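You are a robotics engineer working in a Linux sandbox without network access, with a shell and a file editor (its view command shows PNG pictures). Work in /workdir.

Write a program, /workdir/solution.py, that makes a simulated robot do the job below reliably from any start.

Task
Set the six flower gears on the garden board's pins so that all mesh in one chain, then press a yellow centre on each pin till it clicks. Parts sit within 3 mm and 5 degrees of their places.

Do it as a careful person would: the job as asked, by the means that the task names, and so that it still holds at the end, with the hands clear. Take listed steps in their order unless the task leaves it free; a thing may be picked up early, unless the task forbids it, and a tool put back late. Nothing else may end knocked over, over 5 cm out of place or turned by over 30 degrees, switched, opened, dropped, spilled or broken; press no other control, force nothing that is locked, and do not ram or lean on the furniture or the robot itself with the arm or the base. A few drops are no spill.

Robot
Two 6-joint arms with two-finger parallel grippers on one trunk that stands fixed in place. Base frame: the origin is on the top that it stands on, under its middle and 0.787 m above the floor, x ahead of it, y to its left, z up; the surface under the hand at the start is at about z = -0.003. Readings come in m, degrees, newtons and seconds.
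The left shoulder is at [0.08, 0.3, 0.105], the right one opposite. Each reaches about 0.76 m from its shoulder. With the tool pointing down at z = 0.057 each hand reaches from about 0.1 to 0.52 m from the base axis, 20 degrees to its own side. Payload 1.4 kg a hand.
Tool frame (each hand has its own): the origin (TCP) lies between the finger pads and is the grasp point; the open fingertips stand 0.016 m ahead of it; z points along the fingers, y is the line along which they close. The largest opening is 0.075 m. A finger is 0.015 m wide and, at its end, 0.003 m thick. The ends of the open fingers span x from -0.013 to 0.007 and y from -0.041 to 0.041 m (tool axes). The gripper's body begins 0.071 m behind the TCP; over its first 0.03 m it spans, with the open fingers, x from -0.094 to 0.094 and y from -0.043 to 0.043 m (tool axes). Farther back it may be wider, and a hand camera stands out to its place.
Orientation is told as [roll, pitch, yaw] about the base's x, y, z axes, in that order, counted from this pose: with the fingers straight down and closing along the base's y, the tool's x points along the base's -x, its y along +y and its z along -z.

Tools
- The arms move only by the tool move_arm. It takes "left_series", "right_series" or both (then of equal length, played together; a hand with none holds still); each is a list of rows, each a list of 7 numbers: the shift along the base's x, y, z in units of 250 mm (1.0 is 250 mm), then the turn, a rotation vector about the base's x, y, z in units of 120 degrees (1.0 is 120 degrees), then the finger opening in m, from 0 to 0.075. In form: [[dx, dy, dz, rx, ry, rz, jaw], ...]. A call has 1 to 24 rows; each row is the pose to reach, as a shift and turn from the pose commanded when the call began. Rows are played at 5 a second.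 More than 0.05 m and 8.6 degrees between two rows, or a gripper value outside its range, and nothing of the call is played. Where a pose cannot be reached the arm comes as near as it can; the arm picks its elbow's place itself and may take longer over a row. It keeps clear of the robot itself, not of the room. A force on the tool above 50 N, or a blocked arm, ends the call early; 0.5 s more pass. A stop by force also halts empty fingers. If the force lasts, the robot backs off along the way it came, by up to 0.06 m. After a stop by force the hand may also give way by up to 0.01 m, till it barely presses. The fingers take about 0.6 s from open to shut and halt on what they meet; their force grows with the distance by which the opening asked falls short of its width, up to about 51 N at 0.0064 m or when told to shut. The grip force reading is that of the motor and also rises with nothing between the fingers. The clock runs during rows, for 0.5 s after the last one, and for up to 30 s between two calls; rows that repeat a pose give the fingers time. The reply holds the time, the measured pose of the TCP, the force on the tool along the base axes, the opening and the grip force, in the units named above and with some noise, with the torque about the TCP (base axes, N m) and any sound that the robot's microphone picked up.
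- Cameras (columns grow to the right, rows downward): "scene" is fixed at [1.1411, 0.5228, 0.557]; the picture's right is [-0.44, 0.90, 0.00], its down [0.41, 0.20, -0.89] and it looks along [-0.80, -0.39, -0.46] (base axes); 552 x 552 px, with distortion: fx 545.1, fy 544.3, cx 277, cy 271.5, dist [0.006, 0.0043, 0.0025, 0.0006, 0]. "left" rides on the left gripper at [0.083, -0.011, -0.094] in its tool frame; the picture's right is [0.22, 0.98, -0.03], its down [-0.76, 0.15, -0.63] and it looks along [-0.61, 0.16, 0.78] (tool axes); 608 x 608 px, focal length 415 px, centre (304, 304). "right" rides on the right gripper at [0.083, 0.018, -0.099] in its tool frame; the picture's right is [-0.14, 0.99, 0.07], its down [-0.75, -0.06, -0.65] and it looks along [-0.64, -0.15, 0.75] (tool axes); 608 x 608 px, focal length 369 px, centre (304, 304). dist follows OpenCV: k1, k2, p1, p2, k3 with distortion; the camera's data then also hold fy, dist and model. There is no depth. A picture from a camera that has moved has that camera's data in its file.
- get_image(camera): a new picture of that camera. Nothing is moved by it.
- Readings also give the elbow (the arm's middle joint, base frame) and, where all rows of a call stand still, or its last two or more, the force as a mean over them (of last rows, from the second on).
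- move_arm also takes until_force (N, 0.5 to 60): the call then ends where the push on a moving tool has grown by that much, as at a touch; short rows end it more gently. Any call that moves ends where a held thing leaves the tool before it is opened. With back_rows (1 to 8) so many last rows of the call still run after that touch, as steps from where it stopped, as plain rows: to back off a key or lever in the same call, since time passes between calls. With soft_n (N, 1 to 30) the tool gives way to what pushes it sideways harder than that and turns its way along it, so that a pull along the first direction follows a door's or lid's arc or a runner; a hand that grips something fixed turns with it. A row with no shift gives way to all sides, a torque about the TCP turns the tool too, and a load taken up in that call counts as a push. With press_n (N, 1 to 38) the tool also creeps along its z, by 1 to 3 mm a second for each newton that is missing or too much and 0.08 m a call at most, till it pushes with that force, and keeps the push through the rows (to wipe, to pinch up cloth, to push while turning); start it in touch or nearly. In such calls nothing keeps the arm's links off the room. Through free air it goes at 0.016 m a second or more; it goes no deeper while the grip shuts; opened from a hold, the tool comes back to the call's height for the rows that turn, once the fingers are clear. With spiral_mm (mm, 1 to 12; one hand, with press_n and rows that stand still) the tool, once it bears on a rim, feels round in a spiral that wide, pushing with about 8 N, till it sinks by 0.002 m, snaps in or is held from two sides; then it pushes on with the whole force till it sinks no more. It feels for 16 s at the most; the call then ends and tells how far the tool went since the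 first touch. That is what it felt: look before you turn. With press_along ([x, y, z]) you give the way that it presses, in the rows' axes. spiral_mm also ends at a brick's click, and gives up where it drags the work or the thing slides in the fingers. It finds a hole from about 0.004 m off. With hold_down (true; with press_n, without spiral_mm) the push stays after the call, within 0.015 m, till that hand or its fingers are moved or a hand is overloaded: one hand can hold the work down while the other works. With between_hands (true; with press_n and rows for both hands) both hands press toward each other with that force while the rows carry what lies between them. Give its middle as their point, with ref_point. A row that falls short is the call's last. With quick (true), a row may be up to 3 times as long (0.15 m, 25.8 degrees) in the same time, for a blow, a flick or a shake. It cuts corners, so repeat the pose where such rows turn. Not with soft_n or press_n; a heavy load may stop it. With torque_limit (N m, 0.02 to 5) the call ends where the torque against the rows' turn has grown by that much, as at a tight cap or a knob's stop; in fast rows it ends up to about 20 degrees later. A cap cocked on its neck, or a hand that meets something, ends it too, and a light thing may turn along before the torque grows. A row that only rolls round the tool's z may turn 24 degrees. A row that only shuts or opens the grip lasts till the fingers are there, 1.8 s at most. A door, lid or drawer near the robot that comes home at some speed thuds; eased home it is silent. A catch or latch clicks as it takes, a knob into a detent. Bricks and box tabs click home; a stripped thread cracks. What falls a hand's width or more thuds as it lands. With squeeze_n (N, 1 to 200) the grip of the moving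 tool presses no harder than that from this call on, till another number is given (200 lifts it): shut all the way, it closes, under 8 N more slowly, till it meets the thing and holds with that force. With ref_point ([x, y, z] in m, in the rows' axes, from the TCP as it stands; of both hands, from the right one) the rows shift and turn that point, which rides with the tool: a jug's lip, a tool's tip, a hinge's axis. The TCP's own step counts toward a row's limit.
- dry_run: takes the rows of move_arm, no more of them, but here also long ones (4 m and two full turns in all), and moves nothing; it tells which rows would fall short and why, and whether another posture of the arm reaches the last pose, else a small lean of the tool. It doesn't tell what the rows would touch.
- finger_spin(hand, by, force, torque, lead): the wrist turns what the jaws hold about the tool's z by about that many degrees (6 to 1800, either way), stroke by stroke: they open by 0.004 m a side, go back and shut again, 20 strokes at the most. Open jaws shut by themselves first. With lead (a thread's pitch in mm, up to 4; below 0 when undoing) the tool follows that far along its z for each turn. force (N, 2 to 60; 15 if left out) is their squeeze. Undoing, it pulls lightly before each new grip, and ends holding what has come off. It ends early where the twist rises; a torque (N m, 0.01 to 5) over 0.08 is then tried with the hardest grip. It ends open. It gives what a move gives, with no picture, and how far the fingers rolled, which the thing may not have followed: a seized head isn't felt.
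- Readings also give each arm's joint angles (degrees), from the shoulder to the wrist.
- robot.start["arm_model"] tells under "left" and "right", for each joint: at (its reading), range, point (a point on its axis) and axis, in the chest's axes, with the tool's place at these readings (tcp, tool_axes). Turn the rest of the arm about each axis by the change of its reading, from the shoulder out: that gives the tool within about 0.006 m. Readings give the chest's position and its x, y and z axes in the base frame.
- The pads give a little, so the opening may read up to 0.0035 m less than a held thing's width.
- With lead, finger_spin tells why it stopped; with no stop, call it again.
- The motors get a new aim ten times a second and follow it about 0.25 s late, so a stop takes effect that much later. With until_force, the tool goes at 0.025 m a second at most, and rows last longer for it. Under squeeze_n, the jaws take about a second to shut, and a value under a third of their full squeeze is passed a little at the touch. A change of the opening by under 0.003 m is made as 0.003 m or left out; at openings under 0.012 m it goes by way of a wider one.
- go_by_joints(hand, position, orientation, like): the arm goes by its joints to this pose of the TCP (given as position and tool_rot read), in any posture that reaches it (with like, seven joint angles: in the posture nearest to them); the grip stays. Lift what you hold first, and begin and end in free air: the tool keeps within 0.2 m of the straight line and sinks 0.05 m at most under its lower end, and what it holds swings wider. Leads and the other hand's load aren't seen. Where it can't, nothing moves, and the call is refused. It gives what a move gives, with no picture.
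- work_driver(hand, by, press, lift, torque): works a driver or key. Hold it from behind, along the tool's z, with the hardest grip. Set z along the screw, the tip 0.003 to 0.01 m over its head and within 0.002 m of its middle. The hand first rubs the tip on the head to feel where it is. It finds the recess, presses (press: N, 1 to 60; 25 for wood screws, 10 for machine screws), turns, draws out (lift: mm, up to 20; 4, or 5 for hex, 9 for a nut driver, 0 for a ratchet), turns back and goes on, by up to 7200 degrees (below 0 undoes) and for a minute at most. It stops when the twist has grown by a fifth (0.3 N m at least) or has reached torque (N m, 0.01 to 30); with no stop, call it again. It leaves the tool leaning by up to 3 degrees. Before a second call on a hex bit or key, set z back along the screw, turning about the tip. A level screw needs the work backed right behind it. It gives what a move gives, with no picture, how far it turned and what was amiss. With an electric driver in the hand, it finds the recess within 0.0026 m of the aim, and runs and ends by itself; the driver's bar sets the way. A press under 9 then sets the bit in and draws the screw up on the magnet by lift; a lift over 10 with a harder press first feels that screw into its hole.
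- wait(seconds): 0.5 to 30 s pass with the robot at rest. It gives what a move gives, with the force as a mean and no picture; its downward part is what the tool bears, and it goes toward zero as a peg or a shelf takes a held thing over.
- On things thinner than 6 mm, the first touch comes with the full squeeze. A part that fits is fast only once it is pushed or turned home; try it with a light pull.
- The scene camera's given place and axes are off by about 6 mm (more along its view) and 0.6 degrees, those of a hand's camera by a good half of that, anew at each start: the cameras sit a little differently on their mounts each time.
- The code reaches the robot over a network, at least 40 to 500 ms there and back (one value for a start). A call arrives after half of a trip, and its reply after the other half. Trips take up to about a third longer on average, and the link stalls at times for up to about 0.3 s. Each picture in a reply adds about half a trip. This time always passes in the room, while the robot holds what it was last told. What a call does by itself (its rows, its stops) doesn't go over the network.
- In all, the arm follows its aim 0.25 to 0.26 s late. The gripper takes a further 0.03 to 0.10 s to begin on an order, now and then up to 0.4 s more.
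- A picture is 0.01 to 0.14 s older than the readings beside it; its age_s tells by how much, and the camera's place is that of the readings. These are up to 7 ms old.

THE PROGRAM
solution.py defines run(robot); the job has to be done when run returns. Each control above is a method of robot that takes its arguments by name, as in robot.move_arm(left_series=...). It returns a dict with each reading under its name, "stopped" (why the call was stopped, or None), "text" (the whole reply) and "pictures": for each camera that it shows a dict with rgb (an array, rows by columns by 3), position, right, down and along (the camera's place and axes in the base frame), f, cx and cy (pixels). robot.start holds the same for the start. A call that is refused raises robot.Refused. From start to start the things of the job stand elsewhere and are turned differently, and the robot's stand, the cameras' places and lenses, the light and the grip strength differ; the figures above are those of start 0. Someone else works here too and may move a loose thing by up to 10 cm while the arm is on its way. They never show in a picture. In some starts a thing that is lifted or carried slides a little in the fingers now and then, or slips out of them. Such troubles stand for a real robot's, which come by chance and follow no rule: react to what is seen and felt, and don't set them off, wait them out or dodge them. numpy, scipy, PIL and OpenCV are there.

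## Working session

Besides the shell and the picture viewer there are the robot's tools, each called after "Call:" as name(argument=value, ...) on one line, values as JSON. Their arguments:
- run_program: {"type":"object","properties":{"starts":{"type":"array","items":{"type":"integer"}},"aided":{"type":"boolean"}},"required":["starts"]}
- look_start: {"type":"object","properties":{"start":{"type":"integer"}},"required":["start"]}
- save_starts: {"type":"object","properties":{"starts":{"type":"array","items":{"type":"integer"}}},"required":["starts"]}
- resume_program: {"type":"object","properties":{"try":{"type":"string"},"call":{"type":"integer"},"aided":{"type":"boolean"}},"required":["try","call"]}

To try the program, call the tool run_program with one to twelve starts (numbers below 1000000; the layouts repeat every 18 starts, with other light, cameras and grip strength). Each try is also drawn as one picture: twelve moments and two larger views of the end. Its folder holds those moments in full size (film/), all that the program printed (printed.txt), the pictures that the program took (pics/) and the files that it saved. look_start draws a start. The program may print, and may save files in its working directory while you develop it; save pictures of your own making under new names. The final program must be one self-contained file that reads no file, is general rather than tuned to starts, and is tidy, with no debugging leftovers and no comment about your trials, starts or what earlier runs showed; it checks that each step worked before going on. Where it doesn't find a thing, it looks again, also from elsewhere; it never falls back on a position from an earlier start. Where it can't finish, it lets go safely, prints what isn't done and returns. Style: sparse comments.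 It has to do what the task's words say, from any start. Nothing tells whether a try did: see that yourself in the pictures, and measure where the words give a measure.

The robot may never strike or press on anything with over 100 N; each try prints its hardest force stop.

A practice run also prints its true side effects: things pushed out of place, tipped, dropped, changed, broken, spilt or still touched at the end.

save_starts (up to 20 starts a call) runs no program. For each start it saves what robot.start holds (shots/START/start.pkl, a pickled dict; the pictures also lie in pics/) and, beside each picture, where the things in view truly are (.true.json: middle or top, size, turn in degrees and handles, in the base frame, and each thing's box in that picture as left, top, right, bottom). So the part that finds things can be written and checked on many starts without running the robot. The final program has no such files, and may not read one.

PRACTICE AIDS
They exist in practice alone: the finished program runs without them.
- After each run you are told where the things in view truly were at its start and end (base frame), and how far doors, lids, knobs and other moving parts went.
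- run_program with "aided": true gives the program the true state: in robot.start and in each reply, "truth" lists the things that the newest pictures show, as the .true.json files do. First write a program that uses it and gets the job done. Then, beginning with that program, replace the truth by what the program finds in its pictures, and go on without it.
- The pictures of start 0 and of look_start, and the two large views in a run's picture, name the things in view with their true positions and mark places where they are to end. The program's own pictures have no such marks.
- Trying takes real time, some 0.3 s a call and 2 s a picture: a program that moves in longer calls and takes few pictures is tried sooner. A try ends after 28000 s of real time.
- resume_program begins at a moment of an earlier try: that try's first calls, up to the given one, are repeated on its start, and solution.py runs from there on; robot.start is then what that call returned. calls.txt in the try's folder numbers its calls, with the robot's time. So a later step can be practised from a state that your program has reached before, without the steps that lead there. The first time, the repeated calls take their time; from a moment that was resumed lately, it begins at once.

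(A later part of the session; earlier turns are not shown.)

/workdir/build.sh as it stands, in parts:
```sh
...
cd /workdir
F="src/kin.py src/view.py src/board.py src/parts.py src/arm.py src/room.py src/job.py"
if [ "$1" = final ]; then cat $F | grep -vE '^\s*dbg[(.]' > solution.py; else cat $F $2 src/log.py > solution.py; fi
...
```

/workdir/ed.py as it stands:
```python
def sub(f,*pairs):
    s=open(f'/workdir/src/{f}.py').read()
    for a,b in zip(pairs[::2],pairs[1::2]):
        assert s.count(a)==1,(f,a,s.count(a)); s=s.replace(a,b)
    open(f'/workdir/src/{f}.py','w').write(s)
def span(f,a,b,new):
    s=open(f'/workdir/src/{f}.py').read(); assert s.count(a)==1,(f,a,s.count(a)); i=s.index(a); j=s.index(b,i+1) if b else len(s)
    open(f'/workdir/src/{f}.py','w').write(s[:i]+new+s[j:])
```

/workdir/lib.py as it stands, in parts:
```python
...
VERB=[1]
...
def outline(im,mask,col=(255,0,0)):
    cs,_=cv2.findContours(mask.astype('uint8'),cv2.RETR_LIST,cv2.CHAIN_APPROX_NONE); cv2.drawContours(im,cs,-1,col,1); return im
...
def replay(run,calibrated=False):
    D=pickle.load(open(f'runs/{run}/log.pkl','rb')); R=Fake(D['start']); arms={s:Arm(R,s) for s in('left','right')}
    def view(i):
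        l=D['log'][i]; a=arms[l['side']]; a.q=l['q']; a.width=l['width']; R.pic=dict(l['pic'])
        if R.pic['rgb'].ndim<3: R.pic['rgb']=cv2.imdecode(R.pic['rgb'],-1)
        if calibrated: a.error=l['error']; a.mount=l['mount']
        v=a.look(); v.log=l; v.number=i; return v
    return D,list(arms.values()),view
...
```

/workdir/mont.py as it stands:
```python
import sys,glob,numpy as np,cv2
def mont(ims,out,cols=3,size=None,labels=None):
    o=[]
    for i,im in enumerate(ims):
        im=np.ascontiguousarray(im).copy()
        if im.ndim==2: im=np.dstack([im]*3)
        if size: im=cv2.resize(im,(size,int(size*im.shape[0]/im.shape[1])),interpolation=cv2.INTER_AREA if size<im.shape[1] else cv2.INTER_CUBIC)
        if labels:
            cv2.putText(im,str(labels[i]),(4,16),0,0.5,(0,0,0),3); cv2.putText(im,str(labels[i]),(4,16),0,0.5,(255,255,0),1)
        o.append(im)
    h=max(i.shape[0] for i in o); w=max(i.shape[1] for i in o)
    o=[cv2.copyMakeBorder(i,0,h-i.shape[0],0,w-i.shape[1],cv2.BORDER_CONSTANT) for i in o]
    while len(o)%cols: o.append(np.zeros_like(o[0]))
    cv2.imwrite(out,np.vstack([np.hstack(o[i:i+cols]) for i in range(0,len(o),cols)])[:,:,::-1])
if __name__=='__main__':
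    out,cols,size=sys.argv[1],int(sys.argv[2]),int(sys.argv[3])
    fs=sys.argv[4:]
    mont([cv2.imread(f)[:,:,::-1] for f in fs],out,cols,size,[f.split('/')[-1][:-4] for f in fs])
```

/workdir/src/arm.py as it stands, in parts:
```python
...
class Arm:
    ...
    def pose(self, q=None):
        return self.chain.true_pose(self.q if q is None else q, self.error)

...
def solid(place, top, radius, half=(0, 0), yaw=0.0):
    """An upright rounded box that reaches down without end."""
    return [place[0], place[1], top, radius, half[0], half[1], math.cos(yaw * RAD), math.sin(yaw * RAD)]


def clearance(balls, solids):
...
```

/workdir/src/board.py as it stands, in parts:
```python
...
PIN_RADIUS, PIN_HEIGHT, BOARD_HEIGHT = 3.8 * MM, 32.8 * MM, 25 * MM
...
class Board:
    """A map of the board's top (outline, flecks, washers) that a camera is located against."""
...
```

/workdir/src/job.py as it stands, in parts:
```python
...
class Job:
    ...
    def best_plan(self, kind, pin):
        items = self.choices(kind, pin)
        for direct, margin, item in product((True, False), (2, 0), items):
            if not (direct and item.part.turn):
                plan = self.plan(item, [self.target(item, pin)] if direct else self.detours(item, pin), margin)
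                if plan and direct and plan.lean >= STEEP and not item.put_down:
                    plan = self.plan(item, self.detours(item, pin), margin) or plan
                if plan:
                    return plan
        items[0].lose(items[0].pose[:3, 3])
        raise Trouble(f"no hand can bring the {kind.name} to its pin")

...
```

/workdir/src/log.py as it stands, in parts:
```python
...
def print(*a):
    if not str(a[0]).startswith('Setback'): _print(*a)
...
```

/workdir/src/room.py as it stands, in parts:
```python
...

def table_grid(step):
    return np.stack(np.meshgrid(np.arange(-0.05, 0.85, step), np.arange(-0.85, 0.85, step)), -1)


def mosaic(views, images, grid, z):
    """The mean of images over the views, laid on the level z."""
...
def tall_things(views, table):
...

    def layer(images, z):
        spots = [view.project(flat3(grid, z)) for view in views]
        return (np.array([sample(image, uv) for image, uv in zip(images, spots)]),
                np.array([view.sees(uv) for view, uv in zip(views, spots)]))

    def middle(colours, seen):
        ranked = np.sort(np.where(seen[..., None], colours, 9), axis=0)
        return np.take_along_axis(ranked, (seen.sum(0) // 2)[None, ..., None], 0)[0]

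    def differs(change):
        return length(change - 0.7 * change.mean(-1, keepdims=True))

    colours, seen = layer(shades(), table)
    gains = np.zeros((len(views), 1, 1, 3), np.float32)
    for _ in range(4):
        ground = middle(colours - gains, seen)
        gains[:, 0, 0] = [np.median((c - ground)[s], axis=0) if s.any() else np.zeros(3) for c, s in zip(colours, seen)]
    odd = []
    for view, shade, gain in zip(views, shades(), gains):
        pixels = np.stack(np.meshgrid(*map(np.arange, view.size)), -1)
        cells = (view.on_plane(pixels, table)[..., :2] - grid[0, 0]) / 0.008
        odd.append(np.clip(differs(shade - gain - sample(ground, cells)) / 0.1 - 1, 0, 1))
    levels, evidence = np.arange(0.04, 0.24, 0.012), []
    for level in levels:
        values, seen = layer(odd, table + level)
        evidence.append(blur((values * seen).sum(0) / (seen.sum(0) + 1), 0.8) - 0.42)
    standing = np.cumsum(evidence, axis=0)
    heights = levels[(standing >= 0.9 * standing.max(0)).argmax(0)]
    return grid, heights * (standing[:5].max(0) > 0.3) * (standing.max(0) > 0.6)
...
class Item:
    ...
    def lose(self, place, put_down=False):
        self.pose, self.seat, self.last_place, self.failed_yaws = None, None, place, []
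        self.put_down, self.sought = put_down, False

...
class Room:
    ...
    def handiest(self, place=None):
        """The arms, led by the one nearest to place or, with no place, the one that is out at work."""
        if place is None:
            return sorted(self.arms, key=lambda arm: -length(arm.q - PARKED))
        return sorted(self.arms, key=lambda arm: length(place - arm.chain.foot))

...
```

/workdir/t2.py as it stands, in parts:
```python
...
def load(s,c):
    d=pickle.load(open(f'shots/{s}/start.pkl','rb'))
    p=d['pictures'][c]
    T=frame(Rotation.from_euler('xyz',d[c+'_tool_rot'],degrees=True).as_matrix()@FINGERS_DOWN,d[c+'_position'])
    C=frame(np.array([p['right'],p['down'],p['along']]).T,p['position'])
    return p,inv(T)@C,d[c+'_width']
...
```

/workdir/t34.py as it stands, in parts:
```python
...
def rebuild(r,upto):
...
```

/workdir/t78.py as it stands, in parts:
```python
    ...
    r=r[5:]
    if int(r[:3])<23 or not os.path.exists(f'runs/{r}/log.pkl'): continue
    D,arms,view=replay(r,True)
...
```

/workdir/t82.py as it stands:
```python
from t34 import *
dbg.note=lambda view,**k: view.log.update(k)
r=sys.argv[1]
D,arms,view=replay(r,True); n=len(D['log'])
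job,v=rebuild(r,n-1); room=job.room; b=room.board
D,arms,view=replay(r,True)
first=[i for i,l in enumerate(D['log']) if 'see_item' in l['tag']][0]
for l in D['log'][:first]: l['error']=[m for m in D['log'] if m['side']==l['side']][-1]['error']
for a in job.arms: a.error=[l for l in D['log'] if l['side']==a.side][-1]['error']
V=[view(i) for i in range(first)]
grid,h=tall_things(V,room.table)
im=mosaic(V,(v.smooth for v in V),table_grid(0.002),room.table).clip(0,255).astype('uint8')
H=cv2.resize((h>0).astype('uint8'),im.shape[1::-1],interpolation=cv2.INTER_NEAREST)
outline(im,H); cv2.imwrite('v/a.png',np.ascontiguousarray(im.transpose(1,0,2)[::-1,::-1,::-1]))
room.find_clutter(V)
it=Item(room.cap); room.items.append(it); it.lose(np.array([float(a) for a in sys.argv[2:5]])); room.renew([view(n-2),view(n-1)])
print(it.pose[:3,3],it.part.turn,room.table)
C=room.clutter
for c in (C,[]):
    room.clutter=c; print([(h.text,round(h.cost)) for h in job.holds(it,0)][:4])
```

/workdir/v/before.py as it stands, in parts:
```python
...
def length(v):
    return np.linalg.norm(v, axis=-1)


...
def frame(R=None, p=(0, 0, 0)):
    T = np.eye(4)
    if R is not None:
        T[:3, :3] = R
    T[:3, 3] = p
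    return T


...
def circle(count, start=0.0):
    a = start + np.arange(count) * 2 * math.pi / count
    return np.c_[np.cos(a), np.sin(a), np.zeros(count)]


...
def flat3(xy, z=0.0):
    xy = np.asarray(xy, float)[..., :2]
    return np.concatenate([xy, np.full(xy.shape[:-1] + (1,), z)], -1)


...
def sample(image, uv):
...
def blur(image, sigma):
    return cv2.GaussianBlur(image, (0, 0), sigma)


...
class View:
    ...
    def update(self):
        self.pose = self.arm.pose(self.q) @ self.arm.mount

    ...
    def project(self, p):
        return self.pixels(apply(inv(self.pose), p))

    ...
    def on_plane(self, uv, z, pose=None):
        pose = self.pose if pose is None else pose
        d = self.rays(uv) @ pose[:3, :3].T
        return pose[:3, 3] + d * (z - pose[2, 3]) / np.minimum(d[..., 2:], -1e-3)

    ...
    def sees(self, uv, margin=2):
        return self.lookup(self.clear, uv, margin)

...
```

```bash
cd /workdir && cat > t83.py <<'E'
import json,glob,numpy as np,math
R=[]
for s in glob.glob('shots/*'):
    T={}
    for f in glob.glob(s+'/pics/*.true.json'):
        for t in json.load(open(f))['things']:
            if 'centre' in t: T[(t['name'],str(t['centre']))]=t
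    P=[t for t in T.values() if 'flower' in t['name'] and ('gear' in t['name'] or 'centre' in t['name'])]
    O=[t for t in T.values() if t not in P and 'board' not in t['name'] and 'foot_top_z' in t and t['foot_top_z'][1]>0.035 and -0.03<t['foot_top_z'][0]<0.03]
    best=None
    for p in P:
        for o in O:
            d=np.array(p['centre'][:2])-o['centre'][:2]; a=math.radians(o.get('yaw',0)); u=abs(d@[math.cos(a),math.sin(a)])-o['size'][0]/2; v=abs(d@[-math.sin(a),math.cos(a)])-o['size'][1]/2
            g=math.hypot(max(u,0),max(v,0))
            if best is None or g<best[0]: best=(round(g,3),s[6:],p['name'],o['name'],o['foot_top_z'][1])
    if best: R.append(best)
for r in sorted(R)[:25]: print(r)
print(len(R))
E
python t83.py
```

```text
(0.089, '11', 'blue flower gear', 'paint bottle', 0.147)
(0.117, '29', 'flower centre', 'seeds tin', 0.111)
(0.117, '47', 'flower centre', 'seeds tin', 0.111)
(0.117, '65', 'flower centre', 'seeds tin', 0.111)
(0.117, '83', 'flower centre', 'seeds tin', 0.111)
(0.146, '16', 'red flower gear', 'seeds tin', 0.112)
(0.146, '34', 'red flower gear', 'seeds tin', 0.112)
(0.146, '52', 'red flower gear', 'seeds tin', 0.112)
(0.146, '70', 'red flower gear', 'seeds tin', 0.112)
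(0.166, '88', 'purple flower gear', 'sequins tin', 0.112)
(0.169, '21', 'blue flower gear', 'seeds tin', 0.108)
(0.169, '3', 'blue flower gear', 'seeds tin', 0.108)
(0.169, '39', 'blue flower gear', 'seeds tin', 0.108)
(0.169, '75', 'blue flower gear', 'seeds tin', 0.108)
(0.169, '93', 'blue flower gear', 'seeds tin', 0.108)
(0.182, '0', 'flower centre', 'sequins tin', 0.111)
(0.182, '18', 'flower centre', 'sequins tin', 0.111)
(0.182, '36', 'flower centre', 'sequins tin', 0.111)
(0.182, '72', 'flower centre', 'sequins tin', 0.111)
(0.182, '90', 'flower centre', 'sequins tin', 0.111)
(0.185, '22', 'purple flower gear', 'model tower', 0.162)
(0.185, '4', 'purple flower gear', 'model tower', 0.162)
(0.185, '40', 'purple flower gear', 'model tower', 0.162)
(0.185, '58', 'purple flower gear', 'model tower', 0.162)
(0.185, '76', 'purple flower gear', 'model tower', 0.162)
43
```

```bash
cd /workdir && nproc && free -g | head -2 && ls runs/*/log.pkl | wc -l && ls runs/*/log.pkl | sed 's/runs\///;s/\/log.pkl//' | tr '\n' ' ' && cat src/view.py | head -90
```

```text
2
               total        used        free      shared  buff/cache   available
Mem:               3           0           3           0           0           3
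140
005_start2 009_start13 009_start27 009_start4 009_start7 010_start0 010_start13 010_start9 011_start1 011_start8 012_start19 012_start22 012_start23 012_start26 012_start29 012_start33 013_start0 013_start4 015_start0 015_start4 016_start0 016_start4 017_start0 017_start4 018_start0 018_start2 018_start4 018_start5 019_start1 019_start10 019_start11 019_start3 019_start6 019_start7 019_start8 020_start11 020_start12 020_start14 020_start3 020_start6 020_start7 020_start8 020_start9 021_start13 021_start15 021_start16 021_start4 022_start13 022_start15 022_start16 022_start4 023_start100 023_start101 023_start102 023_start103 023_start104 023_start105 023_start106 023_start107 023_start108 023_start109 023_start110 023_start111 024_start104 024_start112 024_start113 024_start114 024_start115 024_start116 025_start114 025_start117 025_start118 025_start119 025_start120 025_start121 025_start16 026_start130 026_start131 026_start132 026_start133 026_start134 026_start135 026_start136 026_start137 026_start138 026_start139 026_start140 026_start141 027_start104 027_start114 027_start132 027_start140 027_start142 027_start143 027_start144 027_start145 028_start132 028_start143 028_start145 028_start146 028_start147 028_start148 028_start149 028_start150 029_start147 029_start149 029_start3 030_start1 032_start152 032_start158 032_start159 033_start104 033_start149 033_start158 033_start159 034_start140 034_start158 034_start159 035_start140 035_start149 035_start152 035_start153 035_start158 035_start159 038_start187 038_start188 038_start189 038_start190 038_start191 038_start192 038_start193 038_start194 038_start195 038_start196 040_start201 040_start204 040_start212 040_start219 040_start222 040_start230 

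# ---------------------------------------------------------------- pictures

def sample(image, uv):
    flat = np.nan_to_num(uv.reshape(-1, 2)).astype(np.float32)
    count = len(flat)
    grid = np.zeros((count // 1024 + 1, 1024, 2), np.float32)
    grid.reshape(-1, 2)[:count] = flat
    out = cv2.remap(image, grid, None, cv2.INTER_LINEAR, borderMode=cv2.BORDER_REPLICATE)
    return out.reshape((-1,) + image.shape[2:])[:count].reshape(uv.shape[:-1] + image.shape[2:])


def peak(response, steps, reach=1.5):
    """Sub-pixel place and height of the maximum along the last axis."""
    top = response.max(-1, keepdims=True)
    near = np.abs(steps - steps[response.argmax(-1)][..., None]) <= reach
    w = np.maximum(response - 0.6 * top, 0) * near + 1e-9 * near
    return (w * steps).sum(-1) / w.sum(-1), top[..., 0]


def blur(image, sigma):
    return cv2.GaussianBlur(image, (0, 0), sigma)


def grow(mask, radius):
    disc = cv2.getStructuringElement(cv2.MORPH_ELLIPSE, (2 * radius + 1,) * 2)
    return cv2.dilate(mask.astype(np.uint8), disc) > 0


def shrink(mask, radius):
    return ~grow(~mask, radius)


@lru_cache(maxsize=4)
def developed(data, shape):
    """A picture smoothed, and its hue, saturation and value; few are kept, to save memory."""
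    smooth = blur(np.frombuffer(data, np.uint8).reshape(shape).astype(np.float32), 0.7)
    return smooth, *cv2.split(cv2.cvtColor(blur(smooth, 0.8), cv2.COLOR_RGB2HSV))


class View:
    smooth, hue, sat, val = (property(lambda self, k=k: developed(*self.raw)[k]) for k in range(4))

    def __init__(self, picture, arm=None):
        self.arm, self.q = arm, arm and arm.q
        rgb = np.asarray(picture["rgb"], np.uint8)
        self.raw, self.size = (rgb.tobytes(), rgb.shape), np.array(rgb.shape[1::-1])
        self.f = np.array([picture["f"], picture.get("fy", picture["f"])])
        self.centre = np.array([picture["cx"], picture["cy"]]) - 0.5
        u, _, vt = np.linalg.svd(np.array([picture["right"], picture["down"], picture["along"]]).T)
        self.pose = frame(u @ vt, picture["position"])
        self.clear = np.ones(rgb.shape[:2], bool)

    def update(self):
        self.pose = self.arm.pose(self.q) @ self.arm.mount

    def pixels(self, p):
        return self.f * p[..., :2] / np.maximum(p[..., 2:], 1e-3) + self.centre

    def project(self, p):
        return self.pixels(apply(inv(self.pose), p))

    def rays(self, uv):
        return flat3((np.asarray(uv, float) - self.centre) / self.f, 1.0)

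    def on_plane(self, uv, z, pose=None):
        pose = self.pose if pose is None else pose
        d = self.rays(uv) @ pose[:3, :3].T
        return pose[:3, 3] + d * (z - pose[2, 3]) / np.minimum(d[..., 2:], -1e-3)

    def between(self, pose, low, high):
        """The pose slid along the line of sight till its height is within these bounds."""
        return frame(pose[:3, :3], self.on_plane(self.project(pose[:3, 3]), np.clip(pose[2, 3], low, high)))

    def lookup(self, mask, uv, margin=2):
        inside = ((uv >= margin) & (uv <= self.size - 1 - margin)).all(-1)
        ij = np.clip(np.round(uv), 0, self.size - 1).astype(int)
        return inside & mask[ij[..., 1], ij[..., 0]]

    def sees(self, uv, margin=2):
        return self.lookup(self.clear, uv, margin)

    def cover(self, hulls):
        """Mask of convex bodies, each given by its corners in the camera's frame."""
        mask = np.zeros(self.clear.shape, np.uint8)
        for hull in hulls:
            hull = hull[hull[:, 2] > 0.01]
            if len(hull) > 2:
                cv2.fillConvexPoly(mask, cv2.convexHull(np.round(self.pixels(hull)).astype(np.int32)), 1)
```

```bash
cd /workdir && cat > t84.py <<'E'
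from t34 import *
VERB[0]=0
def tall2(views, table, wide, unseen):
    grid = table_grid(0.008)
    big=np.stack(np.meshgrid(np.arange(-0.05-wide, 0.85+wide, 0.008), np.arange(-0.85-wide, 0.85+wide, 0.008)), -1)
    def shades():
        return (np.log(blur(view.smooth, 2) + 25) for view in views)
    def layer(images, z, grid=grid):
        spots = [view.project(flat3(grid, z)) for view in views]
        return (np.array([sample(image, uv) for image, uv in zip(images, spots)]),
                np.array([view.sees(uv) for view, uv in zip(views, spots)]))
    def middle(colours, seen):
        ranked = np.sort(np.where(seen[..., None], colours, 9), axis=0)
        return np.take_along_axis(ranked, (seen.sum(0) // 2)[None, ..., None], 0)[0]
    def differs(change):
        return length(change - 0.7 * change.mean(-1, keepdims=True))
    colours, seen = layer(shades(), table, big)
    gains = np.zeros((len(views), 1, 1, 3), np.float32)
    for _ in range(4):
        ground = middle(colours - gains, seen)
        gains[:, 0, 0] = [np.median((c - ground)[s], axis=0) if s.any() else np.zeros(3) for c, s in zip(colours, seen)]
    odd = []
    for view, shade, gain in zip(views, shades(), gains):
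        pixels = np.stack(np.meshgrid(*map(np.arange, view.size)), -1)
        cells = (view.on_plane(pixels, table)[..., :2] - big[0, 0]) / 0.008
        o=np.clip(differs(shade - gain - sample(ground, cells)) / 0.1 - 1, 0, 1)
        if unseen is not None: o=np.where(((cells>=0)&(cells<big.shape[1::-1])).all(-1),o,np.minimum(o,unseen)).astype(np.float32)
        odd.append(o)
    levels, evidence = np.arange(0.04, 0.24, 0.012), []
    for level in levels:
        values, seen = layer(odd, table + level)
        evidence.append(blur((values * seen).sum(0) / (seen.sum(0) + 1), 0.8) - 0.42)
    standing = np.cumsum(evidence, axis=0)
    heights = levels[(standing >= 0.9 * standing.max(0)).argmax(0)]
    return heights * (standing[:5].max(0) > 0.3) * (standing.max(0) > 0.6)
for r in sys.argv[1:]:
    D,arms,view=replay(r,True); b=Board(frame(),1); vars(b).update(D['board']); table=b.pose[2,3]-BOARD_HEIGHT*b.pin_height/PIN_HEIGHT
    first=[i for i,l in enumerate(D['log']) if 'see_item' in l['tag'] or 'seek' in l['tag']][0]
    for l in D['log'][:first]: l['error']=[m for m in D['log'] if m['side']==l['side']][-1]['error']
    V=[view(i) for i in range(first)]
    im=mosaic(V,(v.smooth for v in V),table_grid(0.004),table).clip(0,255).astype('uint8')
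    T={}
    for l in [D['start']]+D['log'][:first]:
        for t in l.get('truth') or []:
            if 'centre' in t: T[(t['name'],str(t['centre']))]=t
    pickle.dump(dict(im=im,T=list(T.values()),cal=[bool(np.any([m for m in D['log'] if m['side']==s][-1]['error'])) for s in ('left','right')],H=[tall2(V,table,0,None),tall2(V,table,0,0.45),tall2(V,table,0.24,None)]),open(f'v/cl_{r}.pkl','wb'))
E
R=$(ls -d runs/026_* runs/038_* runs/040_* | sed 's/runs\///'); time (echo $R | xargs -n 14 -P 2 python t84.py)
cat > t85.py <<'E'
from lib import *
ims=[];labs=[]
for r in sys.argv[1:]:
    d=pickle.load(open(r,'rb'))
    im=d['im'].copy()
    for h,c in zip(d['H'],((255,0,0),(0,255,0),(0,0,255))):
        outline(im,cv2.resize((h>0).astype('uint8'),im.shape[1::-1],interpolation=0),c)
    for t in d['T']:
        if 'foot_top_z' in t and t['foot_top_z'][1]>0.06 and abs(t['foot_top_z'][0])<0.03 and 'board' not in t['name']: cv2.circle(im,tuple(((np.array(t['centre'][:2])-[-0.05,-0.85])/0.004).astype(int)),3,(255,255,255),-1)
    ims.append(np.ascontiguousarray(im.transpose(1,0,2)[::-1,::-1])); labs.append(r[5:-4]+str(d['cal']))
mont(ims,'v/a.png',3,None,labs)
E
python t85.py v/cl_040* v/cl_038_start18* v/cl_038_start19[0-5]*
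```

```text
real	3m12.927s
user	6m9.927s
sys	0m4.727s
```

View /workdir/v/a.png

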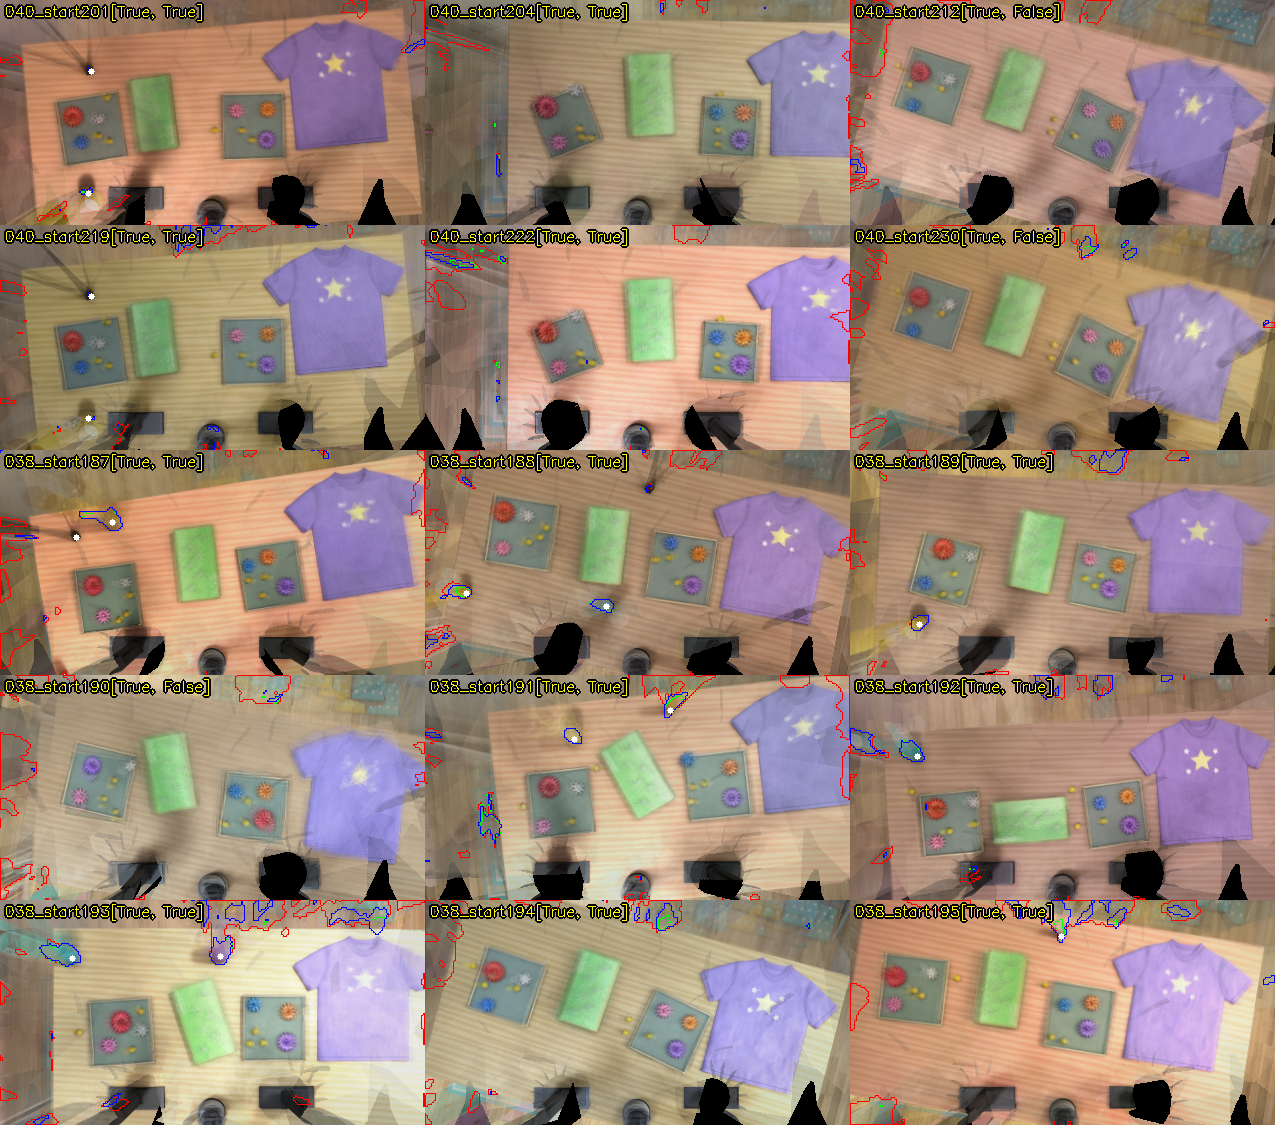

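```bash
cd /workdir && cat > t86.py <<'E'
from lib import *
grid=table_grid(0.008); A=[];G=[]
for r in sorted(glob.glob('v/cl_*.pkl')):
    d=pickle.load(open(r,'rb')); real=np.zeros(grid.shape[:2],bool)
    for t in d['T']:
        if 'foot_top_z' in t and t['foot_top_z'][1]>0.06 and abs(t['foot_top_z'][0])<0.03 and 'board' not in t['name']:
            dist=length(grid-t['centre'][:2]); m=dist<max(t['size'][:2])/2+0.01; real|=dist<0.12
            print(r[5:-4],t['name'],t['centre'][:2],t['foot_top_z'][1],m.sum(),[(int((h[m]>0).sum()),round(float(np.percentile(h[m][h[m]>0],70)),2) if (h[m]>0).any() else 0) for h in d['H']])
    P=[t for t in d['T'] if t['name'].startswith('flower centre') or 'flower gear' in t['name']]
    for p in P: real|=length(grid-p['centre'][:2])<p['size'][0]/2+0.015
    for f in ((0.08,0.3),(0.08,-0.3),(0.02,0)): real|=length(grid-f)<0.09
    A.append([((h>0)&~real).sum() for h in d['H']]); G.append([min([1]+[length(grid[(h>0)&~real]-p['centre'][:2]).min() for p in P if ((h>0)&~real).any()]) for h in d['H']])
print(np.mean(A,0)); print(np.sort(G,0)[:6].T)
E
python t86.py
```

```text
026_start130 model tower [0.643, 0.426] 0.162 52 [(4, 0.09), (4, 0.09), (4, 0.09)]
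026_start130 seeds tin [0.573, 0.054] 0.106 93 [(43, 0.14), (43, 0.12), (44, 0.12)]
026_start130 shampoo bottle [0.681, 0.227] 0.162 64 [(58, 0.22), (50, 0.14), (53, 0.17)]
026_start133 seeds tin [0.559, 0.398] 0.112 93 [(74, 0.13), (74, 0.12), (74, 0.12)]
026_start133 paint bottle [-0.063, 0.59] 0.148 17 [(0, 0), (0, 0), (0, 0)]
026_start133 model tower [0.499, 0.544] 0.168 50 [(2, 0.09), (2, 0.09), (2, 0.08)]
026_start134 shampoo bottle [0.224, 0.122] 0.168 60 [(48, 0.16), (48, 0.16), (48, 0.16)]
026_start134 paint bottle [0.274, 0.682] 0.148 52 [(33, 0.15), (22, 0.15), (28, 0.16)]
026_start134 model tower [0.692, -0.049] 0.168 51 [(10, 0.2), (7, 0.08), (8, 0.2)]
026_start135 seeds tin [0.15, 0.57] 0.111 90 [(27, 0.14), (24, 0.14), (27, 0.14)]
026_start137 seeds tin [0.593, 0.252] 0.111 88 [(72, 0.12), (72, 0.12), (73, 0.12)]
026_start137 paint bottle [0.709, -0.131] 0.147 49 [(47, 0.21), (41, 0.12), (45, 0.15)]
026_start138 shampoo bottle [0.524, 0.58] 0.162 64 [(58, 0.17), (57, 0.16), (57, 0.15)]
026_start139 sequins tin [0.623, -0.03] 0.109 90 [(77, 0.14), (77, 0.12), (77, 0.12)]
026_start139 rinsing beaker [0.614, 0.56] 0.09 101 [(80, 0.16), (79, 0.12), (79, 0.12)]
026_start141 toothpaste tube [0.705, 0.005] 0.133 50 [(29, 0.18), (20, 0.1), (28, 0.11)]
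038_start187 seeds tin [0.559, 0.398] 0.112 93 [(78, 0.12), (78, 0.12), (79, 0.12)]
038_start187 paint bottle [-0.063, 0.59] 0.148 17 [(4, 0.08), (0, 0), (0, 0)]
038_start187 model tower [0.499, 0.544] 0.168 50 [(0, 0), (0, 0), (0, 0)]
038_start188 shampoo bottle [0.224, 0.122] 0.168 60 [(45, 0.17), (45, 0.17), (46, 0.17)]
038_start188 paint bottle [0.274, 0.682] 0.148 52 [(39, 0.2), (26, 0.15), (37, 0.15)]
038_start189 seeds tin [0.15, 0.57] 0.111 90 [(56, 0.17), (55, 0.15), (55, 0.12)]
038_start191 seeds tin [0.593, 0.252] 0.111 88 [(55, 0.12), (55, 0.12), (55, 0.12)]
038_start191 paint bottle [0.709, -0.131] 0.147 49 [(37, 0.16), (34, 0.12), (36, 0.15)]
038_start192 shampoo bottle [0.524, 0.58] 0.162 64 [(53, 0.18), (52, 0.16), (53, 0.17)]
038_start193 sequins tin [0.623, -0.03] 0.109 90 [(80, 0.2), (77, 0.12), (79, 0.12)]
038_start193 rinsing beaker [0.614, 0.56] 0.09 101 [(78, 0.13), (78, 0.11), (77, 0.11)]
038_start195 toothpaste tube [0.705, 0.005] 0.133 50 [(32, 0.18), (26, 0.12), (33, 0.14)]
038_start196 seeds tin [0.512, 0.398] 0.112 93 [(75, 0.12), (75, 0.12), (76, 0.12)]
038_start196 toothpaste tube [0.045, 0.49] 0.138 48 [(0, 0), (0, 0), (0, 0)]
040_start201 seeds tin [0.074, 0.496] 0.108 90 [(14, 0.13), (2, 0.11), (15, 0.12)]
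040_start201 model tower [0.565, 0.485] 0.164 49 [(4, 0.1), (4, 0.1), (4, 0.1)]
040_start219 seeds tin [0.074, 0.496] 0.108 90 [(2, 0.11), (1, 0.06), (3, 0.12)]
040_start219 model tower [0.565, 0.485] 0.164 49 [(4, 0.1), (4, 0.1), (4, 0.1)]
[859.18  42.32 144.93]
[[0.06 0.08 0.09 0.09 0.1  0.11]
 [0.09 0.11 0.11 0.11 0.12 0.18]
 [0.1  0.11 0.11 0.11 0.12 0.17]]
```

```bash
cd /workdir && cp -r src src_old11 && python - <<'E'
from ed import *
sub('room','''def table_grid(step):
    return np.stack(np.meshgrid(np.arange(-0.05, 0.85, step), np.arange(-0.85, 0.85, step)), -1)
''','''def table_grid(step, border=0.0):
    far = 0.85 + border
    return np.stack(np.meshgrid(np.arange(-0.05 - border, far, step), np.arange(-far, far, step)), -1)
''',
'''    grid = table_grid(0.008)

    def shades''','''    grid, wide = table_grid(0.008), table_grid(0.008, 0.24)

    def shades''',
'''    def layer(images, z):
        spots = [view.project(flat3(grid, z)) for view in views]''','''    def layer(images, points):
        spots = [view.project(points) for view in views]''',
'layer(shades(), table)','layer(shades(), flat3(wide, table))',
'[..., :2] - grid[0, 0]) / 0.008','[..., :2] - wide[0, 0]) / 0.008',
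'layer(odd, table + level)','layer(odd, flat3(grid, table + level))')
open('src/room.py','a').write('''
    def discount_clutter(self, place):
        """Forgets clutter at or just behind place: a part, or the floor past the table's edge, can pass for it."""
        foot = self.handiest(place)[0].chain.foot
        self.clutter = [s for s in self.clutter if clearance(np.r_[place, 0.07][None], [s]) > 0
                        or length(flat3(s) - foot) < length(place - foot) - 0.04]
''')
sub('job','''        items[0].lose(items[0].pose[:3, 3])
''','''        self.room.discount_clutter(items[0].pose[:3, 3])
        items[0].lose(items[0].pose[:3, 3])
''')
E
tail -12 src/room.py; python t82.py 040_start212 0.583 0.647 0; python - <<'E'
import sys; sys.path.insert(0,'/workdir')
import os; os.chdir('/workdir')
from t34 import *
job,v=rebuild('040_start212',139); room=job.room
room.clutter=[solid((0.69,0.76),0.22,0.006,(0.15,0.09),0),solid((0.5,0.6),0.1,0.006,(0.02,0.02),0),solid((0.8,0.),0.1,0.006,(0.02,0.02),0)]
room.discount_clutter(np.array([0.583,0.647,0])); print(np.array(room.clutter))
E
cat build.sh; ./build.sh dev
```

```text
        for cell in (labels == k for k in range(1, count)):
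            centre, size, angle = cv2.minAreaRect(grid[cell].astype(np.float32))
            if cell.sum() >= 4:
                self.clutter.append(solid(centre, self.table + np.percentile(heights[cell], 70), 0.006,
                                          np.array(size) / 2, angle))
        dbg('clutter', np.round(self.clutter, 2)[:, [0, 1, 2, 4, 5]].tolist() if self.clutter else '')

    def discount_clutter(self, place):
        """Forgets clutter at or just behind place: a part, or the floor past the table's edge, can pass for it."""
        foot = self.handiest(place)[0].chain.foot
        self.clutter = [s for s in self.clutter if clearance(np.r_[place, 0.07][None], [s]) > 0
                        or length(flat3(s) - foot) < length(place - foot) - 0.04]
clutter [[0.81, 0.7, 0.06, 0.01, 0.01], [0.18, 0.82, 0.22, 0.04, 0.02]]
found yellow centre [(0.87, 0)]
[ 0.58  0.65 -0.  ] 0 -0.0025140497096206964
[(('left', 40, 0, 6), 58), (('left', 40, -15, 6), 60), (('left', 40, 15, 6), 61), (('left', 45, 0, 6), 63)]
[(('left', 40, 0, 6), 58), (('left', 40, -15, 6), 60), (('left', 40, 15, 6), 61), (('left', 45, 0, 6), 63)]
[[0.5  0.6  0.1  0.01 0.02 0.02 1.   0.  ]
 [0.8  0.   0.1  0.01 0.02 0.02 1.   0.  ]]
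#!/bin/bash
# build.sh dev [extra] : with logging ; build.sh final : clean
cd /workdir
F="src/kin.py src/view.py src/board.py src/parts.py src/arm.py src/room.py src/job.py"
if [ "$1" = final ]; then cat $F | grep -vE '^\s*dbg[(.]' > solution.py; else cat $F $2 src/log.py > solution.py; fi
python -m py_compile solution.py && wc -l solution.py
2185 solution.py
```

Call:
run_program(starts=[212,248,231,232,233,234], aided=true)

```text
start 212: the program ran to its end; ended at 604 s after 365 calls; force stops 0; side effects: none; picture: runs/041_start212/film.png
truly, at the start (base frame, m): garden board middle [0.479, 0.185, 0.028], turned 161.0 degrees; red flower gear middle [0.557, 0.56, 0.021], turned 172.0 degrees; blue flower gear middle [0.427, 0.587, 0.014], turned -107.0 degrees; orange flower gear middle [0.356, -0.212, 0.014], turned -42.0 degrees; white flower gear middle [0.526, 0.442, 0.014], turned 8.0 degrees; pink flower gear middle [0.405, -0.107, 0.014], turned -38.0 degrees; purple flower gear middle [0.253, -0.156, 0.014], turned 69.0 degrees; flower centre middle [0.583, 0.647, 0.007], turned -117.0 degrees; flower centre middle [0.504, 0.601, 0.012], turned 39.0 degrees; flower centre middle [0.491, 0.475, 0.012], turned -38.0 degrees; flower centre middle [0.371, 0.031, 0.007], turned 114.0 degrees; flower centre middle [0.305, -0.047, 0.012], turned 67.0 degrees; flower centre middle [0.318, 0.044, 0.007], turned 94.0 degrees; activity tray middle [0.323, -0.133, 0.004], turned -116.0 degrees; purple pyjama top middle [0.369, -0.499, 0.001], its own corners (two of the hem, then the upper outer ends) [[0.164, -0.257, 0.0], [0.072, -0.61, 0.002], [0.422, -0.797, 0.001], [0.562, -0.266, 0.001]], the middle of its top edge [0.586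, -0.556, 0.0], 100% lying open; activity tray middle [0.502, 0.513, 0.004], turned -109.0 degrees
truly, at the end (base frame, m): garden board middle [0.479, 0.185, 0.028], turned 161.0 degrees; red flower gear middle [0.558, 0.127, 0.042], turned 149.0 degrees; blue flower gear middle [0.526, 0.181, 0.035], turned -159.0 degrees; orange flower gear middle [0.477, 0.16, 0.035], turned 9.0 degrees; white flower gear middle [0.457, 0.203, 0.035], turned -16.0 degrees; pink flower gear middle [0.414, 0.191, 0.035], turned -8.0 degrees; purple flower gear middle [0.397, 0.249, 0.035], turned 132.0 degrees; flower centre middle [0.558, 0.127, 0.055], turned -171.0 degrees; flower centre middle [0.457, 0.203, 0.055], turned -9.0 degrees; flower centre middle [0.413, 0.191, 0.055], turned -73.0 degrees; flower centre middle [0.478, 0.16, 0.055], turned 133.0 degrees; flower centre middle [0.397, 0.249, 0.055], turned 108.0 degrees; flower centre middle [0.526, 0.18, 0.055], turned 114.0 degrees; purple pyjama top middle [0.369, -0.499, 0.001], its own corners (two of the hem, then the upper outer ends) [[0.164, -0.257, 0.0], [0.072, -0.61, 0.002], [0.422, -0.797, 0.001], [0.562, -0.266, 0.001]], the middle of its top edge [0.586, -0.556, 0.0], 100% lying open; activity tray middle [0.502, 0.513, 0.004], turned -109.0 degrees; activity tray middle [0.323, -0.133, 0.004], turned -116.0 degrees

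start 248: the program ran to its end; ended at 713 s after 379 calls; force stops 0; side effects: none; picture: runs/041_start248/film.png
truly, at the start (base frame, m): garden board middle [0.479, 0.185, 0.028], turned 161.0 degrees; red flower gear middle [0.557, 0.56, 0.021], turned 172.0 degrees; blue flower gear middle [0.427, 0.587, 0.014], turned -107.0 degrees; orange flower gear middle [0.356, -0.212, 0.014], turned -42.0 degrees; white flower gear middle [0.526, 0.442, 0.014], turned 8.0 degrees; pink flower gear middle [0.405, -0.107, 0.014], turned -38.0 degrees; purple flower gear middle [0.253, -0.156, 0.014], turned 69.0 degrees; flower centre middle [0.583, 0.647, 0.007], turned -117.0 degrees; flower centre middle [0.504, 0.601, 0.012], turned 39.0 degrees; flower centre middle [0.491, 0.475, 0.012], turned -38.0 degrees; flower centre middle [0.371, 0.031, 0.007], turned 114.0 degrees; flower centre middle [0.305, -0.047, 0.012], turned 67.0 degrees; flower centre middle [0.318, 0.044, 0.007], turned 94.0 degrees; activity tray middle [0.323, -0.133, 0.004], turned -116.0 degrees; purple pyjama top middle [0.369, -0.499, 0.001], its own corners (two of the hem, then the upper outer ends) [[0.164, -0.257, 0.0], [0.072, -0.61, 0.002], [0.422, -0.797, 0.001], [0.562, -0.266, 0.001]], the middle of its top edge [0.586, -0.556, 0.0], 100% lying open; activity tray middle [0.502, 0.513, 0.004], turned -109.0 degrees
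truly, at the end (base frame, m): garden board middle [0.479, 0.185, 0.028], turned 161.0 degrees; red flower gear middle [0.557, 0.127, 0.042], turned 148.0 degrees; blue flower gear middle [0.526, 0.18, 0.035], turned -158.0 degrees; orange flower gear middle [0.478, 0.16, 0.035], turned 8.0 degrees; white flower gear middle [0.457, 0.203, 0.035], turned -15.0 degrees; pink flower gear middle [0.414, 0.191, 0.035], turned -11.0 degrees; purple flower gear middle [0.397, 0.249, 0.035], turned 133.0 degrees; flower centre middle [0.558, 0.127, 0.055], turned -141.0 degrees; flower centre middle [0.413, 0.191, 0.055], turned -9.0 degrees; flower centre middle [0.397, 0.249, 0.055], turned -58.0 degrees; flower centre middle [0.457, 0.203, 0.055], turned 141.0 degrees; flower centre middle [0.478, 0.16, 0.055], turned 109.0 degrees; flower centre middle [0.526, 0.181, 0.055], turned 117.0 degrees; purple pyjama top middle [0.369, -0.499, 0.001], its own corners (two of the hem, then the upper outer ends) [[0.164, -0.257, 0.0], [0.072, -0.61, 0.002], [0.422, -0.797, 0.001], [0.562, -0.266, 0.001]], the middle of its top edge [0.586, -0.556, 0.0], 100% lying open; activity tray middle [0.502, 0.513, 0.004], turned -109.0 degrees; activity tray middle [0.323, -0.133, 0.004], turned -116.0 degrees
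The red gear has slipped out of the fingers.

start 231: the program ran to its end; ended at 533 s after 336 calls; force stops 0; side effects: none; picture: runs/041_start231/film.png
truly, at the start (base frame, m): garden board middle [0.482, 0.242, 0.023], turned -8.0 degrees; red flower gear middle [0.537, 0.66, 0.015], turned 26.0 degrees; blue flower gear middle [0.425, -0.009, 0.009], turned 42.0 degrees; orange flower gear middle [0.432, -0.115, 0.009], turned 153.0 degrees; white flower gear middle [0.548, 0.522, 0.009], turned -124.0 degrees; pink flower gear middle [0.427, 0.667, 0.009], turned -179.0 degrees; purple flower gear middle [0.333, -0.096, 0.009], turned -63.0 degrees; flower centre middle [0.46, 0.56, 0.006], turned 59.0 degrees; flower centre middle [0.481, 0.587, 0.006], turned -114.0 degrees; flower centre middle [0.531, 0.421, 0.002], turned 165.0 degrees; flower centre middle [0.281, -0.005, 0.006], turned -139.0 degrees; flower centre middle [0.506, 0.07, 0.002], turned -81.0 degrees; flower centre middle [0.298, 0.043, 0.006], turned -126.0 degrees; purple pyjama top middle [0.443, -0.461, -0.005], its own corners (two of the hem, then the upper outer ends) [[0.215, -0.241, -0.006], [0.158, -0.601, -0.004], [0.525, -0.752, -0.005], [0.611, -0.21, -0.005]], the middle of its top edge [0.664, -0.497, -0.006], 100% lying open; activity tray middle [0.373, -0.067, -0.001], turned -99.0 degrees; activity tray middle [0.488, 0.593, -0.001], turned -97.0 degrees
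truly, at the end (base frame, m): garden board middle [0.482, 0.242, 0.023], turned -8.0 degrees; red flower gear middle [0.395, 0.283, 0.037], turned -16.0 degrees; blue flower gear middle [0.436, 0.237, 0.03], turned 98.0 degrees; orange flower gear middle [0.479, 0.266, 0.03], turned -155.0 degrees; white flower gear middle [0.508, 0.228, 0.03], turned -148.0 degrees; pink flower gear middle [0.547, 0.249, 0.03], turned 121.0 degrees; purple flower gear middle [0.574, 0.196, 0.03], turned -15.0 degrees; flower centre middle [0.574, 0.195, 0.051], turned 21.0 degrees; flower centre middle [0.547, 0.248, 0.051], turned -152.0 degrees; flower centre middle [0.394, 0.283, 0.051], turned 141.0 degrees; flower centre middle [0.507, 0.228, 0.051], turned -87.0 degrees; flower centre middle [0.435, 0.237, 0.051], turned 1.0 degrees; flower centre middle [0.479, 0.266, 0.051], turned -88.0 degrees; purple pyjama top middle [0.443, -0.461, -0.005], its own corners (two of the hem, then the upper outer ends) [[0.215, -0.241, -0.006], [0.158, -0.601, -0.004], [0.525, -0.752, -0.005], [0.611, -0.21, -0.005]], the middle of its top edge [0.664, -0.497, -0.006], 100% lying open; activity tray middle [0.487, 0.595, -0.001], turned -97.0 degrees

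start 232: the program ran to its end; ended at 764 s after 364 calls; force stops 0; side effects: none; picture: runs/041_start232/film.png
truly, at the start (base frame, m): garden board middle [0.397, 0.096, 0.027], turned -7.0 degrees; red flower gear middle [0.32, 0.405, 0.02], turned 111.0 degrees; blue flower gear middle [0.2, 0.393, 0.014], turned 79.0 degrees; orange flower gear middle [0.466, -0.316, 0.014], turned 136.0 degrees; white flower gear middle [0.365, 0.544, 0.008], turned 131.0 degrees; pink flower gear middle [0.429, -0.205, 0.014], turned 175.0 degrees; purple flower gear middle [0.367, -0.339, 0.014], turned 33.0 degrees; flower centre middle [0.335, 0.31, 0.012], turned 154.0 degrees; flower centre middle [0.289, 0.238, 0.006], turned -55.0 degrees; flower centre middle [0.269, 0.334, 0.012], turned 97.0 degrees; flower centre middle [0.308, -0.157, 0.006], turned -116.0 degrees; flower centre middle [0.539, -0.277, 0.006], turned -147.0 degrees; flower centre middle [0.372, -0.192, 0.012], turned 5.0 degrees; activity tray middle [0.396, -0.285, 0.004], turned -79.0 degrees; seeds tin middle [0.512, 0.398, 0.055], turned -50.0 degrees; activity tray middle [0.269, 0.366, 0.004], turned -76.0 degrees
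truly, at the end (base frame, m): garden board middle [0.396, 0.096, 0.027], turned -7.0 degrees; red flower gear middle [0.296, 0.141, 0.04], turned 106.0 degrees; blue flower gear middle [0.344, 0.09, 0.034], turned 12.0 degrees; orange flower gear middle [0.392, 0.124, 0.034], turned -142.0 degrees; white flower gear middle [0.425, 0.081, 0.034], turned 104.0 degrees; pink flower gear middle [0.47, 0.104, 0.034], turned -94.0 degrees; purple flower gear middle [0.502, 0.046, 0.034], turned 78.0 degrees; flower centre middle [0.392, 0.123, 0.054], turned 117.0 degrees; flower centre middle [0.296, 0.141, 0.054], turned -18.0 degrees; flower centre middle [0.47, 0.105, 0.054], turned 60.0 degrees; flower centre middle [0.425, 0.081, 0.054], turned -78.0 degrees; flower centre middle [0.502, 0.045, 0.054], turned -125.0 degrees; flower centre middle [0.343, 0.09, 0.054], turned -48.0 degrees; activity tray middle [0.269, 0.366, 0.004], turned -76.0 degrees; seeds tin middle [0.512, 0.398, 0.055], turned -50.0 degrees; activity tray middle [0.396, -0.285, 0.004], turned -79.0 degrees

start 233: the program ran to its end; ended at 604 s after 333 calls; force stops 0; side effects: none; picture: runs/041_start233/film.png
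truly, at the start (base frame, m): garden board middle [0.377, 0.067, 0.021], turned 16.0 degrees; red flower gear middle [0.315, 0.42, 0.014], turned 145.0 degrees; blue flower gear middle [0.376, -0.146, 0.011], turned 115.0 degrees; orange flower gear middle [0.389, -0.297, 0.007], turned -10.0 degrees; white flower gear middle [0.36, 0.312, 0.007], turned -54.0 degrees; pink flower gear middle [0.209, 0.471, 0.011], turned -146.0 degrees; purple flower gear middle [0.274, -0.304, 0.007], turned 101.0 degrees; flower centre middle [0.244, 0.343, 0.005], turned -15.0 degrees; flower centre middle [0.211, 0.311, 0.005], turned -176.0 degrees; flower centre middle [0.293, 0.326, 0.005], turned -133.0 degrees; flower centre middle [0.26, -0.207, 0.005], turned -70.0 degrees; flower centre middle [0.287, -0.168, 0.005], turned -3.0 degrees; flower centre middle [0.242, -0.172, 0.005], turned -142.0 degrees; activity tray middle [0.321, -0.248, -0.002], turned -84.0 degrees; activity tray middle [0.269, 0.383, -0.002], turned -83.0 degrees; purple pyjama top middle [0.485, -0.589, -0.006], its own corners (two of the hem, then the upper outer ends) [[0.206, -0.436, -0.006], [0.246, -0.799, -0.005], [0.641, -0.848, -0.005], [0.581, -0.303, -0.005]], the middle of its top edge [0.707, -0.565, -0.006], 100% lying open
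truly, at the end (base frame, m): garden board middle [0.377, 0.066, 0.021], turned 16.0 degrees; red flower gear middle [0.272, 0.069, 0.034], turned 91.0 degrees; blue flower gear middle [0.333, 0.041, 0.028], turned 128.0 degrees; orange flower gear middle [0.363, 0.089, 0.028], turned 18.0 degrees; white flower gear middle [0.408, 0.064, 0.028], turned -168.0 degrees; pink flower gear middle [0.439, 0.102, 0.028], turned 144.0 degrees; purple flower gear middle [0.488, 0.061, 0.028], turned 163.0 degrees; flower centre middle [0.363, 0.089, 0.048], turned -60.0 degrees; flower centre middle [0.489, 0.061, 0.048], turned 109.0 degrees; flower centre middle [0.439, 0.102, 0.048], turned -161.0 degrees; flower centre middle [0.272, 0.069, 0.048], turned -24.0 degrees; flower centre middle [0.333, 0.041, 0.048], turned 12.0 degrees; flower centre middle [0.408, 0.064, 0.048], turned -112.0 degrees; activity tray middle [0.269, 0.383, -0.002], turned -83.0 degrees; activity tray middle [0.321, -0.248, -0.002], turned -84.0 degrees; purple pyjama top middle [0.485, -0.589, -0.006], its own corners (two of the hem, then the upper outer ends) [[0.206, -0.436, -0.006], [0.246, -0.799, -0.005], [0.641, -0.848, -0.005], [0.581, -0.303, -0.005]], the middle of its top edge [0.707, -0.565, -0.006], 100% lying open

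start 234: the program ran to its end; ended at 632 s after 348 calls; force stops 0; side effects: none; picture: runs/041_start234/film.png
truly, at the start (base frame, m): garden board middle [0.441, 0.056, 0.025], turned -7.0 degrees; red flower gear middle [0.512, 0.434, 0.018], turned -70.0 degrees; blue flower gear middle [0.408, -0.178, 0.015], turned 124.0 degrees; orange flower gear middle [0.366, -0.317, 0.012], turned -30.0 degrees; white flower gear middle [0.534, 0.325, 0.012], turned 171.0 degrees; pink flower gear middle [0.426, 0.392, 0.012], turned -128.0 degrees; purple flower gear middle [0.26, -0.286, 0.012], turned 81.0 degrees; flower centre middle [0.474, 0.529, 0.005], turned -89.0 degrees; flower centre middle [0.552, 0.186, 0.005], turned 139.0 degrees; flower centre middle [0.489, 0.334, 0.01], turned 9.0 degrees; flower centre middle [0.328, -0.185, 0.01], turned -51.0 degrees; flower centre middle [0.283, -0.151, 0.01], turned 174.0 degrees; flower centre middle [0.255, -0.207, 0.01], turned -47.0 degrees; activity tray middle [0.32, -0.252, 0.002], turned -104.0 degrees; activity tray middle [0.486, 0.375, 0.002], turned -86.0 degrees; purple pyjama top middle [0.357, -0.64, -0.001], its own corners (two of the hem, then the upper outer ends) [[0.149, -0.4, -0.001], [0.061, -0.754, 0.0], [0.415, -0.936, 0.0], [0.546, -0.404, 0.0]], the middle of its top edge [0.575, -0.693, -0.001], 100% lying open
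truly, at the end (base frame, m): garden board middle [0.441, 0.056, 0.025], turned -7.0 degrees; red flower gear middle [0.353, 0.095, 0.038], turned -42.0 degrees; blue flower gear middle [0.395, 0.051, 0.032], turned 143.0 degrees; orange flower gear middle [0.437, 0.081, 0.032], turned -9.0 degrees; white flower gear middle [0.465, 0.044, 0.032], turned 178.0 degrees; pink flower gear middle [0.504, 0.065, 0.032], turned -178.0 degrees; purple flower gear middle [0.532, 0.014, 0.032], turned 146.0 degrees; flower centre middle [0.436, 0.08, 0.051], turned -141.0 degrees; flower centre middle [0.353, 0.095, 0.051], turned 118.0 degrees; flower centre middle [0.504, 0.065, 0.051], turned -27.0 degrees; flower centre middle [0.465, 0.044, 0.051], turned -28.0 degrees; flower centre middle [0.532, 0.013, 0.051], turned 141.0 degrees; flower centre middle [0.395, 0.051, 0.051], turned -24.0 degrees; activity tray middle [0.32, -0.252, 0.002], turned -104.0 degrees; activity tray middle [0.486, 0.375, 0.002], turned -86.0 degrees; purple pyjama top middle [0.357, -0.64, -0.001], its own corners (two of the hem, then the upper outer ends) [[0.149, -0.4, -0.001], [0.061, -0.754, 0.0], [0.415, -0.936, 0.0], [0.546, -0.404, 0.0]], the middle of its top edge [0.575, -0.693, -0.001], 100% lying open
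```

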